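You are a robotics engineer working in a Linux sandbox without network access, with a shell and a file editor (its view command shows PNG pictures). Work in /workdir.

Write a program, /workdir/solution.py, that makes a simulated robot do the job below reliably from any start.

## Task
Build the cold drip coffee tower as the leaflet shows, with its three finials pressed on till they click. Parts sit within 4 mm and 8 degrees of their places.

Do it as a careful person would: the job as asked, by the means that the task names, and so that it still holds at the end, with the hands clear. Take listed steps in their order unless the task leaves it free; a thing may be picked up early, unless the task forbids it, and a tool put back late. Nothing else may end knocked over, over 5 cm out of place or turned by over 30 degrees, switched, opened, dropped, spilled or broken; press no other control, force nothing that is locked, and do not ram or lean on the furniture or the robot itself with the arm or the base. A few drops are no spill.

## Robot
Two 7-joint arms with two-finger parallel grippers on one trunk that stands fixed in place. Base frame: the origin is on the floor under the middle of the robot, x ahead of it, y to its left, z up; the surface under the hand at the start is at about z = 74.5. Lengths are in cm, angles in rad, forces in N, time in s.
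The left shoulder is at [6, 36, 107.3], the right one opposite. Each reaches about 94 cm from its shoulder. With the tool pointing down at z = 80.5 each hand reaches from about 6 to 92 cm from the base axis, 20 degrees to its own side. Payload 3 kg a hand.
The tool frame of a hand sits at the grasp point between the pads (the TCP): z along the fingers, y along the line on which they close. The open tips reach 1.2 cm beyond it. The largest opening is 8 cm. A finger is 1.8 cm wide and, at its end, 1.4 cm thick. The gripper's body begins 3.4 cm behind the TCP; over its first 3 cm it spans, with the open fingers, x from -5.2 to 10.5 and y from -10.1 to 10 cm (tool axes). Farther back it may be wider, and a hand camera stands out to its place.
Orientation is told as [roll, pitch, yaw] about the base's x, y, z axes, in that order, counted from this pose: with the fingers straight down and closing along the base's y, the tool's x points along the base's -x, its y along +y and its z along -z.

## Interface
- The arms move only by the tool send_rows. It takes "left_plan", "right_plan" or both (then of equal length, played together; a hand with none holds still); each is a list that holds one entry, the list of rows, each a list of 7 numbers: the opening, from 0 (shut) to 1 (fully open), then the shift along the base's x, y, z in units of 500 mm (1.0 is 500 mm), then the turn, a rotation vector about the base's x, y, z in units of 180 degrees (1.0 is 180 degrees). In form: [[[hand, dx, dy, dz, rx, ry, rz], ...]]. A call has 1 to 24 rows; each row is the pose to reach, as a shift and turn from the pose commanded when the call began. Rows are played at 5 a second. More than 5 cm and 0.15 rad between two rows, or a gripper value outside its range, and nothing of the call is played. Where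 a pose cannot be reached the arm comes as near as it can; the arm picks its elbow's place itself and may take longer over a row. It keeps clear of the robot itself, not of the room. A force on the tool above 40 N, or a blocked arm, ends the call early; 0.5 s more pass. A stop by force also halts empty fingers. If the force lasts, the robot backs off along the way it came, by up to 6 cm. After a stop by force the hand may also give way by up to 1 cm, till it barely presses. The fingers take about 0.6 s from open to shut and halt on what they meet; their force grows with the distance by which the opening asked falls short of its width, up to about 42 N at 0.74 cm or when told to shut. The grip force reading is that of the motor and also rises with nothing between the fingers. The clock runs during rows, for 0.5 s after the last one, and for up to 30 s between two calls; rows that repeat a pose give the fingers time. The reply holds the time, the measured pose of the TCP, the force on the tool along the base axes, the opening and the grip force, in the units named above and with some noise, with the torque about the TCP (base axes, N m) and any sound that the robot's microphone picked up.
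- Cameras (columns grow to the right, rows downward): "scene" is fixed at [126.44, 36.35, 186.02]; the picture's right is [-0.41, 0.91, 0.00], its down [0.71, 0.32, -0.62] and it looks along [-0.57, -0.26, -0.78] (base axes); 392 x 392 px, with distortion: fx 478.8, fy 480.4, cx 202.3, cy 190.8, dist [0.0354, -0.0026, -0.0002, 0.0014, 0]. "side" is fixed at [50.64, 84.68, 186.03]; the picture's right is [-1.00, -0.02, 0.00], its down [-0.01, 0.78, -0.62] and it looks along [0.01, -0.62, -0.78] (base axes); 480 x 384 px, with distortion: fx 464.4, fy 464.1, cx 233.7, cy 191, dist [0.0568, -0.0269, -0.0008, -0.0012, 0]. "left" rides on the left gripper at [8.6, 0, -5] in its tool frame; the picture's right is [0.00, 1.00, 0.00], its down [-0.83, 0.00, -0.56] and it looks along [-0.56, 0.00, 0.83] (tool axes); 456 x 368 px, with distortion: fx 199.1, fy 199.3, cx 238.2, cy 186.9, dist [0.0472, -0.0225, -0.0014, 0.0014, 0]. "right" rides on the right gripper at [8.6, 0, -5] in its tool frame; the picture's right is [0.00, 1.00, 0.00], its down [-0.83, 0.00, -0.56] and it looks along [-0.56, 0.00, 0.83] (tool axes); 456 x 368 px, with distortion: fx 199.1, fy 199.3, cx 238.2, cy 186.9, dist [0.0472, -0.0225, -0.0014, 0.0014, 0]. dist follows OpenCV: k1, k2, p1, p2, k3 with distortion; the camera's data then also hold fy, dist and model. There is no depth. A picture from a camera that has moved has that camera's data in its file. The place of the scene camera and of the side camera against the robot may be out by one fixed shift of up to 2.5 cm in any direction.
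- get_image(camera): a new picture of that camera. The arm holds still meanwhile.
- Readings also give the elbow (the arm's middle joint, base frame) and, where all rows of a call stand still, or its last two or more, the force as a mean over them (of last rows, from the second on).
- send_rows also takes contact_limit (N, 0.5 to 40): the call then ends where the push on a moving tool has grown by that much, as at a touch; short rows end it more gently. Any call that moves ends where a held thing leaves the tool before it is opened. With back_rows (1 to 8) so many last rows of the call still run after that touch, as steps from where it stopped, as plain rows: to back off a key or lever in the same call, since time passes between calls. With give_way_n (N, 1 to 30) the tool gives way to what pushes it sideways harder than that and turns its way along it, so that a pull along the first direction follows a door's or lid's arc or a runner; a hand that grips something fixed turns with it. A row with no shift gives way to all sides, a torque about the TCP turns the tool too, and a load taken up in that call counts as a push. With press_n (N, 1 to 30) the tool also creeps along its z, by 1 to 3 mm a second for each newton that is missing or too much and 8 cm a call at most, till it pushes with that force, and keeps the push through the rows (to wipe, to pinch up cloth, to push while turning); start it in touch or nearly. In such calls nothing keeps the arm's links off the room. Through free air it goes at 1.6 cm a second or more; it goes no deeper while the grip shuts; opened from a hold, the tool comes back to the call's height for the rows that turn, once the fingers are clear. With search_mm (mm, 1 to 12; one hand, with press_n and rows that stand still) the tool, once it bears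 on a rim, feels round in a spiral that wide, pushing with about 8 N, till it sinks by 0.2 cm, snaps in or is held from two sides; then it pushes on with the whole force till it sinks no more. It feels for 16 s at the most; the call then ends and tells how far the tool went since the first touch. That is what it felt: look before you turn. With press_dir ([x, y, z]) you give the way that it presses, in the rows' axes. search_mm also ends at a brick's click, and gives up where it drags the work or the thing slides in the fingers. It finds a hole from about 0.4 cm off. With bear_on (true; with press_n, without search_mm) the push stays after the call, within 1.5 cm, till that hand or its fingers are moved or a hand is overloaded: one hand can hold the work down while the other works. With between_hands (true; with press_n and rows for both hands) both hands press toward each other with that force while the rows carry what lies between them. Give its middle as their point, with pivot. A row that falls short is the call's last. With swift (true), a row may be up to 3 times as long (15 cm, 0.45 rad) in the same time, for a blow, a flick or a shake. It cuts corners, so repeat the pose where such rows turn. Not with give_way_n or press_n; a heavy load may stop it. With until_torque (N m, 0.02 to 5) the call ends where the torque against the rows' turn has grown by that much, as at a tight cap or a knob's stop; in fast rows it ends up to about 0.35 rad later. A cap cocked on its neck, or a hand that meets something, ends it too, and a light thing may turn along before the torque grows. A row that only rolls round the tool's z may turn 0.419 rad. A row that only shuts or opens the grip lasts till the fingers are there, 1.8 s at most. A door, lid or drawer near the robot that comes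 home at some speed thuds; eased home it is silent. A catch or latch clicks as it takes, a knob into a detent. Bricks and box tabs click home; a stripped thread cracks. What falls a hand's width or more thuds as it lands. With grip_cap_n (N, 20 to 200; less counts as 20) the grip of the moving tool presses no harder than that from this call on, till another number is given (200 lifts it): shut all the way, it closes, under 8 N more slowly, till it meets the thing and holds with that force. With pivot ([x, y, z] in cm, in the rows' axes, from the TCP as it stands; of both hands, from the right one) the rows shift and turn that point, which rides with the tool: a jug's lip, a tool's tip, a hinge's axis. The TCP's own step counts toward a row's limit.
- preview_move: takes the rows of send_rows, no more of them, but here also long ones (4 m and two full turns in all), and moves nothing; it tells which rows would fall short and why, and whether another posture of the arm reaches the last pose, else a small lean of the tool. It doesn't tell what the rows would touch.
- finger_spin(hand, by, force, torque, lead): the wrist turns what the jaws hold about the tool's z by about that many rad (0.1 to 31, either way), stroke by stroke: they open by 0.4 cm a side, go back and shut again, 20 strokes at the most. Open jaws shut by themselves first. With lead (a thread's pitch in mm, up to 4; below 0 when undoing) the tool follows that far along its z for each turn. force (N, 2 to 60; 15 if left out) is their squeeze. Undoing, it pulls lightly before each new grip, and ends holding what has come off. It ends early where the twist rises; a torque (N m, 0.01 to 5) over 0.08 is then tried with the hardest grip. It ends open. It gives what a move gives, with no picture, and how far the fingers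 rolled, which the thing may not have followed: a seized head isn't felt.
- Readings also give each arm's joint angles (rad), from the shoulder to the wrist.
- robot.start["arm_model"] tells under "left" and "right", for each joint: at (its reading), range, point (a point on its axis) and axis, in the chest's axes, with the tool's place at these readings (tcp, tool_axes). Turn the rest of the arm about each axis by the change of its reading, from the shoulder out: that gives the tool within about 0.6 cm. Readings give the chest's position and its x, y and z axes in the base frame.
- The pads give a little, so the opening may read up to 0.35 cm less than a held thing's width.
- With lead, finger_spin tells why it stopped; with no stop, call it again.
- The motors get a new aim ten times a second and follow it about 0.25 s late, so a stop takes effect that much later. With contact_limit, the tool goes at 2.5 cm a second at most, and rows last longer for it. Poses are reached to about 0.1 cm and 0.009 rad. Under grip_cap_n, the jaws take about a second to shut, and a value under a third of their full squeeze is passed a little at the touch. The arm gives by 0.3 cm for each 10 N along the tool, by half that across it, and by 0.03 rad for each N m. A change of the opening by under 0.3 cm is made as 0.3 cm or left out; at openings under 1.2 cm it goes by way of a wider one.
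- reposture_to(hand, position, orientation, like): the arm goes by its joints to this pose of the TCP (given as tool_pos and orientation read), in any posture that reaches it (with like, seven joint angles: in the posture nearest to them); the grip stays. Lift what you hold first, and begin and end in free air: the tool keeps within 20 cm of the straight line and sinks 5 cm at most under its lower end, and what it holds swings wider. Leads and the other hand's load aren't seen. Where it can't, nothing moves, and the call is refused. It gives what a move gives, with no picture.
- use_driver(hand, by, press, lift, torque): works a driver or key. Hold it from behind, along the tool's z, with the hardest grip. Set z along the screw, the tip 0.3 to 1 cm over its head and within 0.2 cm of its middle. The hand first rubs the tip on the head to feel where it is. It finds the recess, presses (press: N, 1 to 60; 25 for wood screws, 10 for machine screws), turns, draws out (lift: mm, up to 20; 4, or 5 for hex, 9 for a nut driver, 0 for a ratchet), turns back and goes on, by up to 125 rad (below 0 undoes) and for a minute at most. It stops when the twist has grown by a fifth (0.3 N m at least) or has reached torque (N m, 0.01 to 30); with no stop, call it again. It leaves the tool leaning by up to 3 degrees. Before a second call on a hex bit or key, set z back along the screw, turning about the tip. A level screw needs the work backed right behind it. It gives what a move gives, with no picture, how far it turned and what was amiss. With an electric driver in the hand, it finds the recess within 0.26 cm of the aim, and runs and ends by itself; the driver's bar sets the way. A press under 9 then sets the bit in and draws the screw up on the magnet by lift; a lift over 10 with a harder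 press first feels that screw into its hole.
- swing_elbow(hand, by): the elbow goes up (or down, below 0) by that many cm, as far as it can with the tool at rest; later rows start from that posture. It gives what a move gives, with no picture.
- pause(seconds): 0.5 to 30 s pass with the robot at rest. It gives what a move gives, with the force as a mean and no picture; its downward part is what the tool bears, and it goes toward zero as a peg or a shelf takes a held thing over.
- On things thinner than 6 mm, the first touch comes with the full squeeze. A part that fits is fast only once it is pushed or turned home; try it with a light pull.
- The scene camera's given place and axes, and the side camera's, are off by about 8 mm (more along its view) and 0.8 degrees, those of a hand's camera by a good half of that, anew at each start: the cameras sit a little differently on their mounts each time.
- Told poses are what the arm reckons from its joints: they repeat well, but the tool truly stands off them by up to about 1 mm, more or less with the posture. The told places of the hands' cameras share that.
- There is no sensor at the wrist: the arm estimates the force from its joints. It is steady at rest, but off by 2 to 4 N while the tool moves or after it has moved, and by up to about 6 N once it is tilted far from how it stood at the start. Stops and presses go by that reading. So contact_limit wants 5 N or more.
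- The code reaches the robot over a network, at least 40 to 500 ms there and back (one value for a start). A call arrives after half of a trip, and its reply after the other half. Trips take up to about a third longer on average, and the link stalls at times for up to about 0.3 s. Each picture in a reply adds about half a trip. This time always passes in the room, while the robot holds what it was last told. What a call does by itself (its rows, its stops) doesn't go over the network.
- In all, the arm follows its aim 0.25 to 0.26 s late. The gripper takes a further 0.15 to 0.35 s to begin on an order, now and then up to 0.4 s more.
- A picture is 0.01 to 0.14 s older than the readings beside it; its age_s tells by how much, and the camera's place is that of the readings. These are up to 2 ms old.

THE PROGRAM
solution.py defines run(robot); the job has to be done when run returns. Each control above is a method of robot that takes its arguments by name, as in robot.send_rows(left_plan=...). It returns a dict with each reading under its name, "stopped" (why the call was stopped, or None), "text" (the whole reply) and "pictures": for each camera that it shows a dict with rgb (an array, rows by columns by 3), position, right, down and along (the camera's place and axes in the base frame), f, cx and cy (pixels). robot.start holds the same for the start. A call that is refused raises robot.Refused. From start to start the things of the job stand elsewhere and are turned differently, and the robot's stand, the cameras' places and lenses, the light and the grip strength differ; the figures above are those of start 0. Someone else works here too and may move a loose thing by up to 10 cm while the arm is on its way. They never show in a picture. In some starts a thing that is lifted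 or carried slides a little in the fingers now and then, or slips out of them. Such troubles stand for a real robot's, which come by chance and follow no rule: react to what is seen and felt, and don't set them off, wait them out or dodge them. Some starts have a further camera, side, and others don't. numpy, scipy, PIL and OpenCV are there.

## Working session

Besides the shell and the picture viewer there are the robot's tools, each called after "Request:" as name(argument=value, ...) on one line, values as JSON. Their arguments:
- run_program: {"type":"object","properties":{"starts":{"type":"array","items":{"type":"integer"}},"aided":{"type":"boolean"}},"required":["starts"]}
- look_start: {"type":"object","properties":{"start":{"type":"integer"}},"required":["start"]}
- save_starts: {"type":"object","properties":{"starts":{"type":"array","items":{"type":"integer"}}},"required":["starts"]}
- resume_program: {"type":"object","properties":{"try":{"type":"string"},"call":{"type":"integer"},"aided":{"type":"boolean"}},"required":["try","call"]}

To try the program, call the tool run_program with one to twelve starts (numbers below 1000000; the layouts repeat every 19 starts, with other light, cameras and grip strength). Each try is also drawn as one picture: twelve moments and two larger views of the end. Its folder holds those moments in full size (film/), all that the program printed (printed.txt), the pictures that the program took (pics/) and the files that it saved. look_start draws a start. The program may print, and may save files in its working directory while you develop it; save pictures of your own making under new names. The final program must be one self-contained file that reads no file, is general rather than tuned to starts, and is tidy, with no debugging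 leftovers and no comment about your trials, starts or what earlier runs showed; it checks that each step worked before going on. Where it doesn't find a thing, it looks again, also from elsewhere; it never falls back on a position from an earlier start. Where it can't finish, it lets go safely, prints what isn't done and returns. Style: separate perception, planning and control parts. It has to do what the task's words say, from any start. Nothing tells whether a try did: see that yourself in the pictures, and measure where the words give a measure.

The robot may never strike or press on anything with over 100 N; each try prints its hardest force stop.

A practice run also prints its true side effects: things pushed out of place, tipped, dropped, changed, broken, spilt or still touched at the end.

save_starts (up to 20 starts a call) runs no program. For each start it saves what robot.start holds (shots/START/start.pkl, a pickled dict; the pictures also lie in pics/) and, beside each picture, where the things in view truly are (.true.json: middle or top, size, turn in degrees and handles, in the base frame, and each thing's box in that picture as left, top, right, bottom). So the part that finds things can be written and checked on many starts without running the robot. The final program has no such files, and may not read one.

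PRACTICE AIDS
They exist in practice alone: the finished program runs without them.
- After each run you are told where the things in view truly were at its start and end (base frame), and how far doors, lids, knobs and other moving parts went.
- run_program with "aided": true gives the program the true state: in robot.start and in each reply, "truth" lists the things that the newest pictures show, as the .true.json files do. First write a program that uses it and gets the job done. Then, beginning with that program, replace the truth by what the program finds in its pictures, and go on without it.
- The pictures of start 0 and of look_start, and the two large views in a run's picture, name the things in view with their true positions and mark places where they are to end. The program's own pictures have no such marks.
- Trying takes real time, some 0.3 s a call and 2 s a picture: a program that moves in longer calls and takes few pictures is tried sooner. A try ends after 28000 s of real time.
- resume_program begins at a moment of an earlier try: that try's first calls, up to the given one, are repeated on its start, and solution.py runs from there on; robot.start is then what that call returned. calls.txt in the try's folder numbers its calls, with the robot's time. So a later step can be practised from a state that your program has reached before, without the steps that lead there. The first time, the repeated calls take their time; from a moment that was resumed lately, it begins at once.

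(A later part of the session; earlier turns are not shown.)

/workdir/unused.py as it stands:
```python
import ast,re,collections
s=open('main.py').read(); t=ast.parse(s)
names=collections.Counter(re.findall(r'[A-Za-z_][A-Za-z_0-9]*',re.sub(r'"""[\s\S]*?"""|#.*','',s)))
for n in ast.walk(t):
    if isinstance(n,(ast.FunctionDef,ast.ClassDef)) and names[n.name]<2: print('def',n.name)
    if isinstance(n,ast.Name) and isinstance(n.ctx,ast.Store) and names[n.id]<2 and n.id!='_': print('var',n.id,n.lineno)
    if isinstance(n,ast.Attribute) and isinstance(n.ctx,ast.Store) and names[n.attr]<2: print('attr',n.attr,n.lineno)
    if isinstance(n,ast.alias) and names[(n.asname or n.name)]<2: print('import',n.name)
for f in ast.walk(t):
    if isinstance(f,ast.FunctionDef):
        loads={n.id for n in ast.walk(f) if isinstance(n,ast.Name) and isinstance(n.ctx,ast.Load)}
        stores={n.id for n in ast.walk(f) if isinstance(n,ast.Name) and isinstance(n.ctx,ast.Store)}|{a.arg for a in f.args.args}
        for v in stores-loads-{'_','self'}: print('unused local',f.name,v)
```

View /workdir/runs/058_start181/film.png

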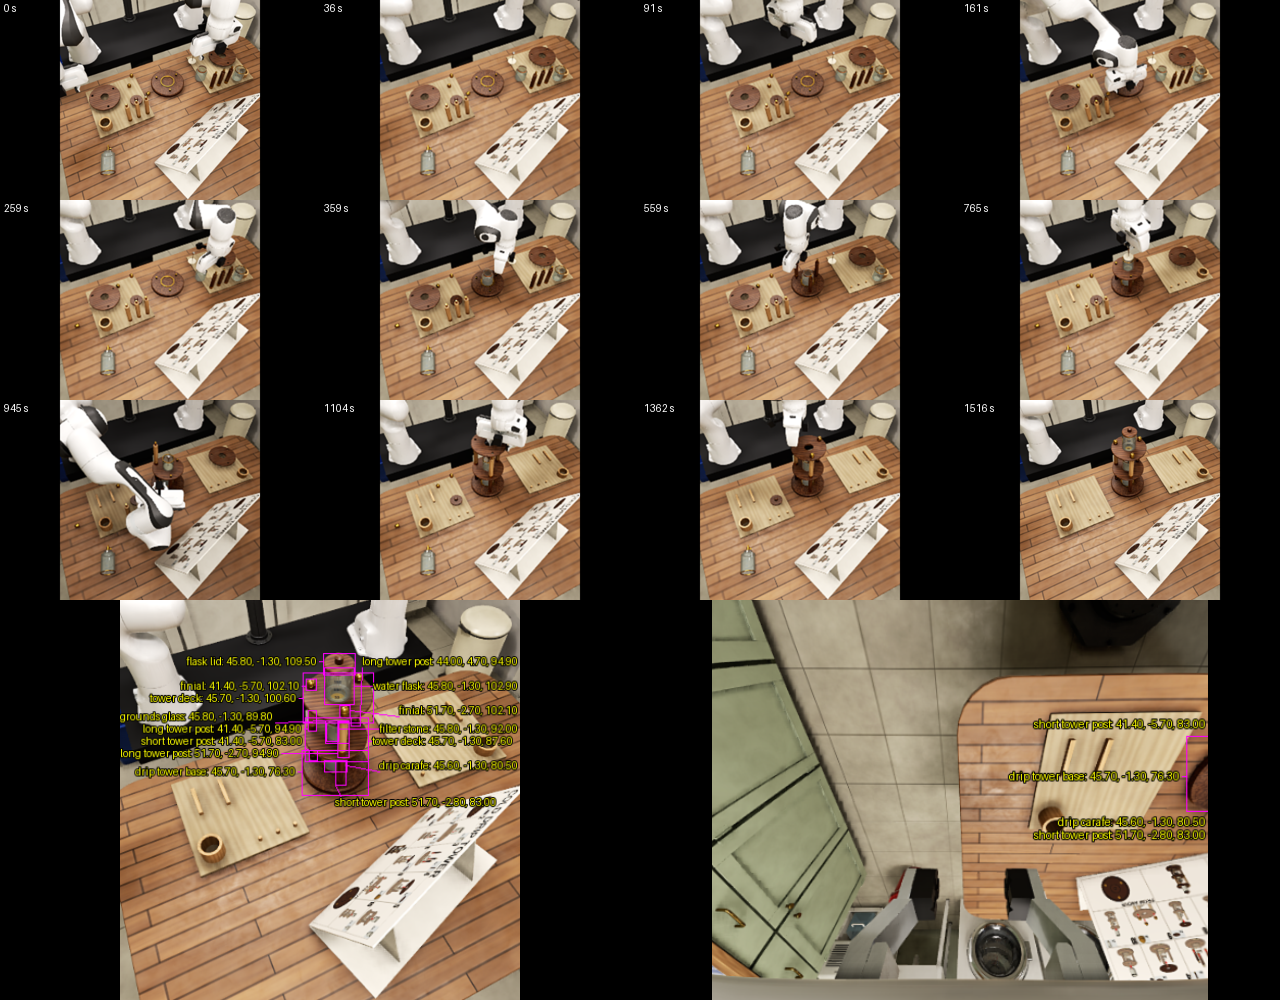

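View /workdir/v/ends.png

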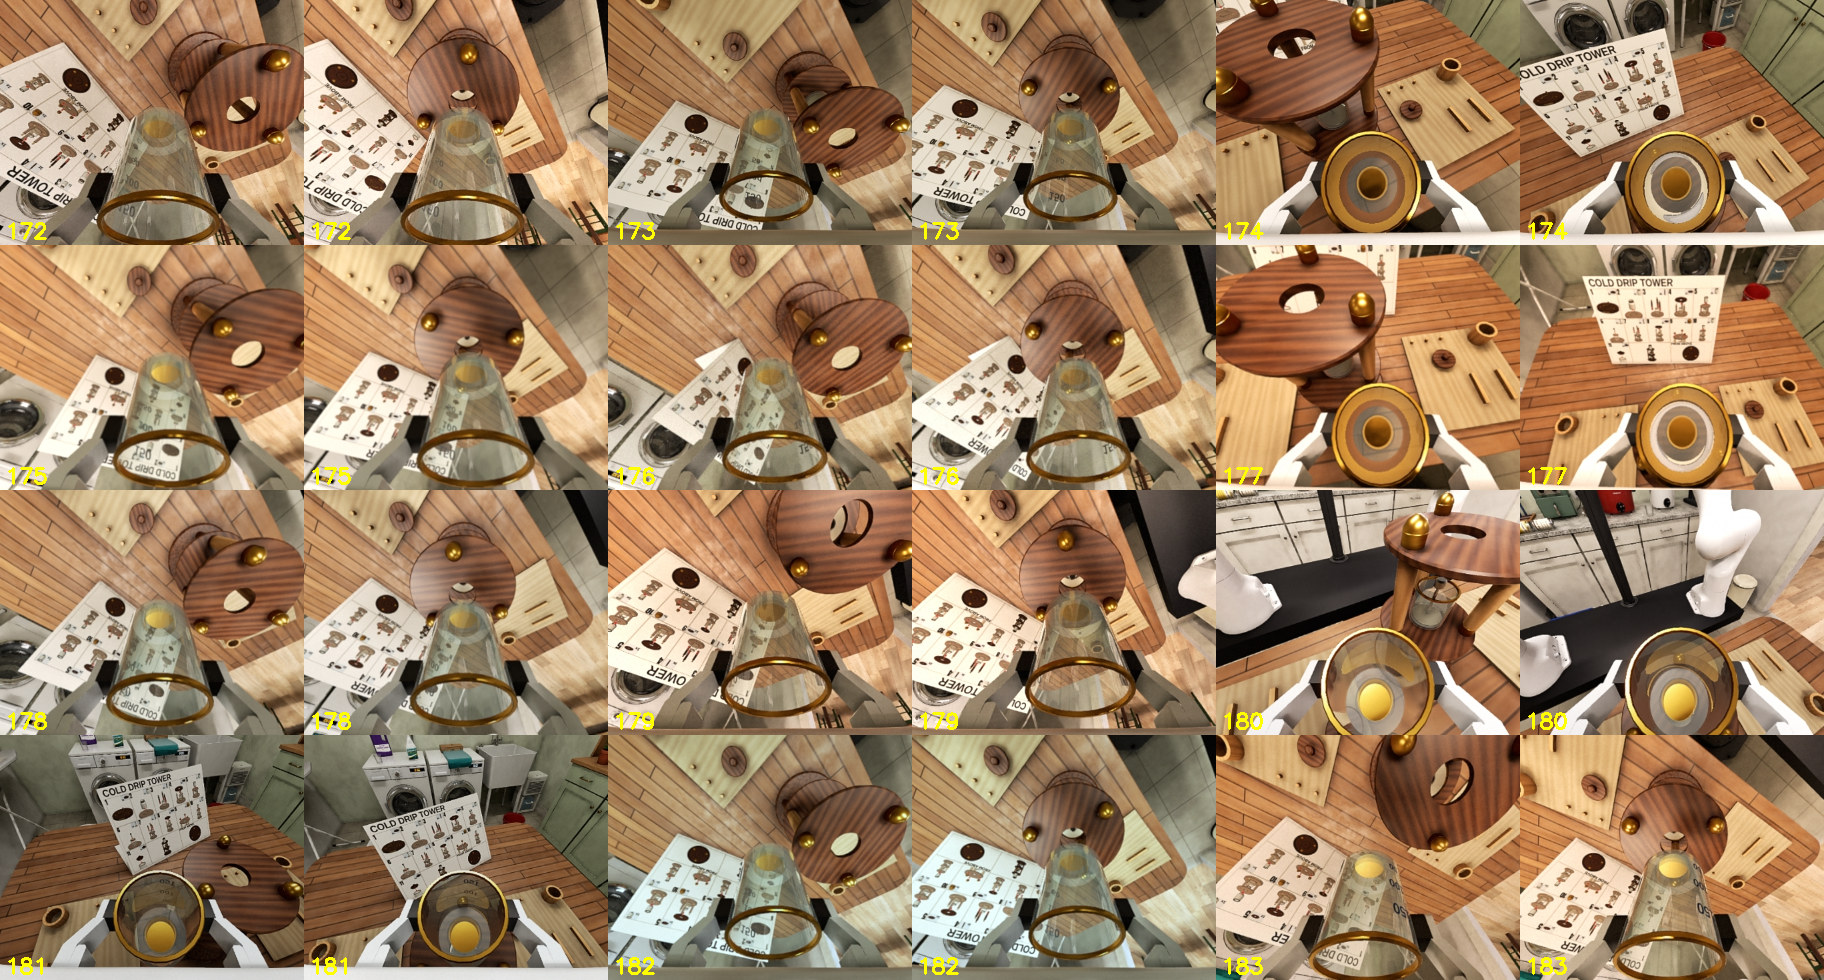

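```bash
cd /workdir && ls runs/058_start180 runs/058_start180/film && cat t83.py && python t83.py 058_start180 -34 -16 1 6 304; python - <<'E'
import numpy as np
# end positions copied from the run's report: base, then centred parts, then posts
D={172:((54.8,3.6),[(54.8,3.5),(54.9,3.7),(54.9,3.6),(54.9,3.6),(55.0,3.5),(55.0,3.7),(55.0,3.7)]),
173:((58.6,0.5),[(58.8,0.5),(58.6,0.5),(58.6,0.6),(58.7,0.6),(58.7,0.6),(58.6,0.6),(58.6,0.6)]),
174:((58.9,-1.2),[(58.9,-1.3),(58.9,-1.2),(58.9,-1.1),(58.9,-1.0)]),
175:((58.0,5.7),[(58.1,5.6),(58.0,5.6),(58.1,5.6),(58.0,5.8),(57.9,5.9)]),
176:((50.7,9.9),[(50.7,9.8),(50.6,9.9),(50.6,10.0),(50.6,10.1)]),
177:((56.6,11.7),[(56.7,11.6),(56.8,11.6),(56.7,11.7)]),
178:((46.5,10.6),[(46.5,10.7),(46.6,10.6)]),
179:((37.6,3.0),[(37.6,3.0)]),
180:((39.2,0.9),[(39.3,0.8),(39.3,0.9)]),
181:((45.7,-1.3),[(45.6,-1.3),(45.8,-1.3)]),
182:((54.4,5.8),[(54.3,5.8),(54.5,5.8)]),
183:((42.3,-4.4),[(42.4,-4.5),(42.4,-4.6),(42.3,-4.5)])}
for k,(b,P) in D.items(): print(k, round(10*max(np.hypot(p[0]-b[0],p[1]-b[1]) for p in P),1),'mm')
E
```

```text
runs/058_start180:
calls.txt
film
film.png
pics
printed.txt
solution.py

runs/058_start180/film:
00_0s.png
01_40s.png
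02_95s.png
03_138s.png
04_197s.png
05_281s.png
06_367s.png
07_512s.png
08_708s.png
09_873s.png
10_1026s.png
11_1157s.png
import glob,os,cv2,sys,numpy as np
d='runs/'+sys.argv[1]
F=sorted([f for f in glob.glob(d+'/pics/*.png') if not os.path.basename(f).startswith('000')],key=lambda f:int(os.path.basename(f).split('_')[0]))
a,b,step,cols,w=map(int,sys.argv[2:7]); rows=[]
for k in range(a,min(b,len(F)),step):
    im=cv2.resize(cv2.imread(F[k]),(w,w*368//456),interpolation=cv2.INTER_AREA); cv2.putText(im,f'{k}',(3,16),0,0.55,(0,255,255),2); rows.append(im)
while len(rows)%cols: rows.append(rows[0]*0)
cv2.imwrite('v/seq.png',np.vstack([np.hstack(rows[i:i+cols]) for i in range(0,len(rows),cols)]))
172 2.2 mm
173 2.0 mm
174 2.0 mm
175 2.2 mm
176 2.2 mm
177 2.2 mm
178 1.0 mm
179 0.0 mm
180 1.4 mm
181 1.0 mm
182 1.0 mm
183 2.2 mm
```

View /workdir/v/seq.png

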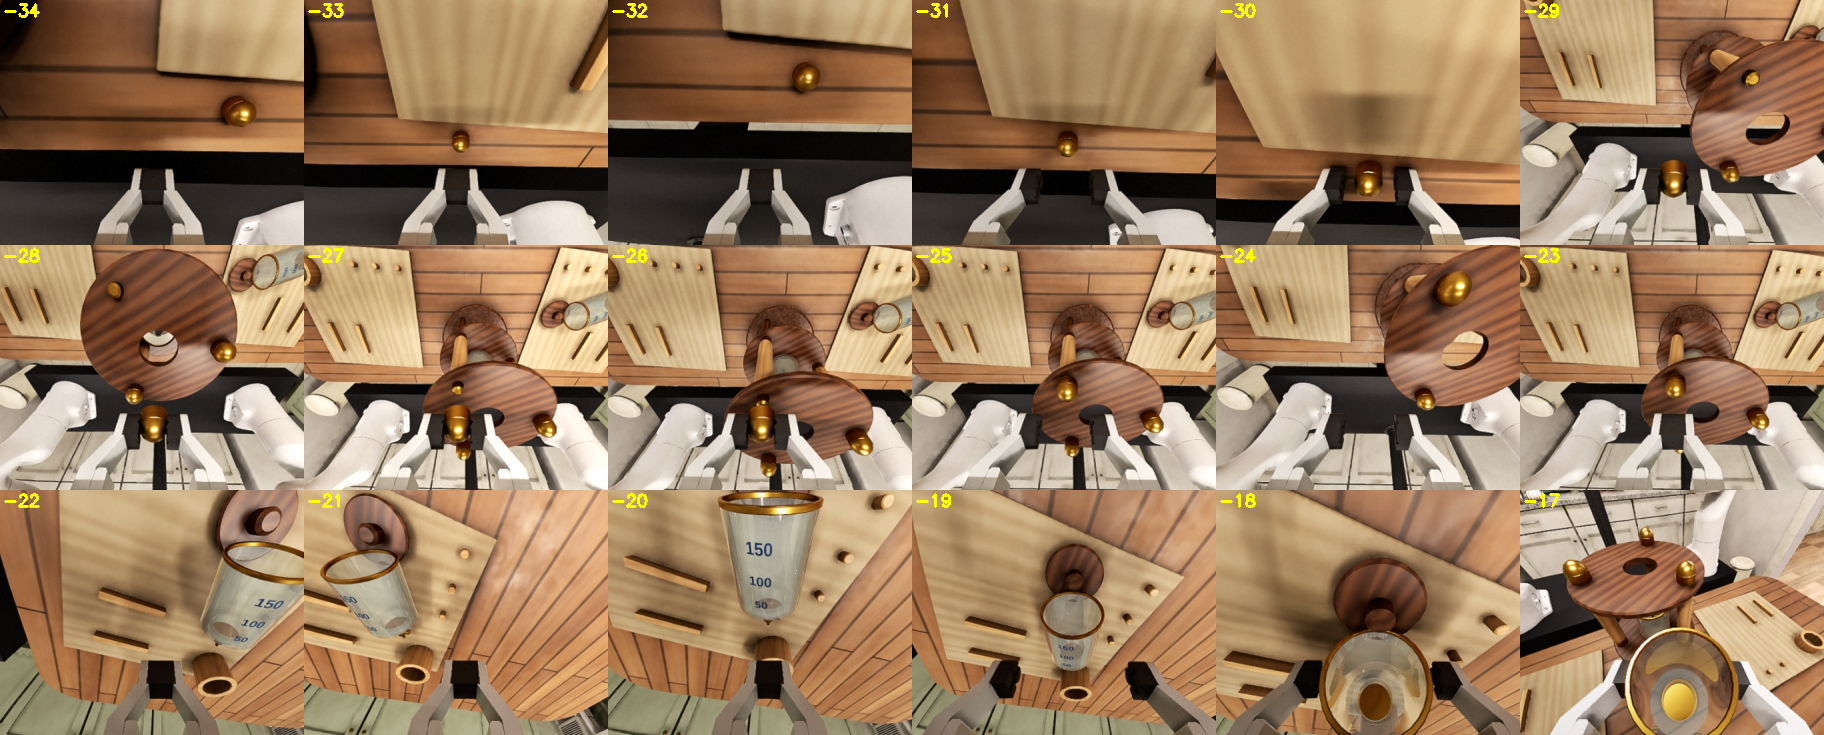

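```bash
cd /workdir && md5sum solution.py runs/058_start180/solution.py && python unused.py 2>&1 | tail -5; grep -nE "open\(|pickle|np\.load|imread|imwrite|truth|TODO|debug" solution.py | head; grep -nE "^import|^from" solution.py; cat runs/058_start1*/printed.txt | sort | uniq -c
```

```text
f00f6d9af29dd7b5a5c7c9cda8bb010c  solution.py
f00f6d9af29dd7b5a5c7c9cda8bb010c  runs/058_start180/solution.py
def run
def __post_init__
2070:    def way_into_the_open(self):
2084:        way = self.way_into_the_open() if tops[0, 2] < self.bench.height + 6 else None
9:import contextlib
10:import functools
11:import heapq
12:import itertools
13:import operator
14:from dataclasses import dataclass, field, replace
16:import cv2
17:import numpy as np
18:from scipy import ndimage
19:from scipy.spatial.transform import Rotation
     12 The tower is built.
      1 Trying again: the carafe slipped out of the left hand
      2 Trying again: the finial slipped out of the right hand
      1 Trying again: the lid has been moved
      1 Trying again: the long post slipped out of the right hand
      2 Trying again: the right arm finds no way to the filter stone
      1 Trying again: the short post slipped out of the left hand
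```

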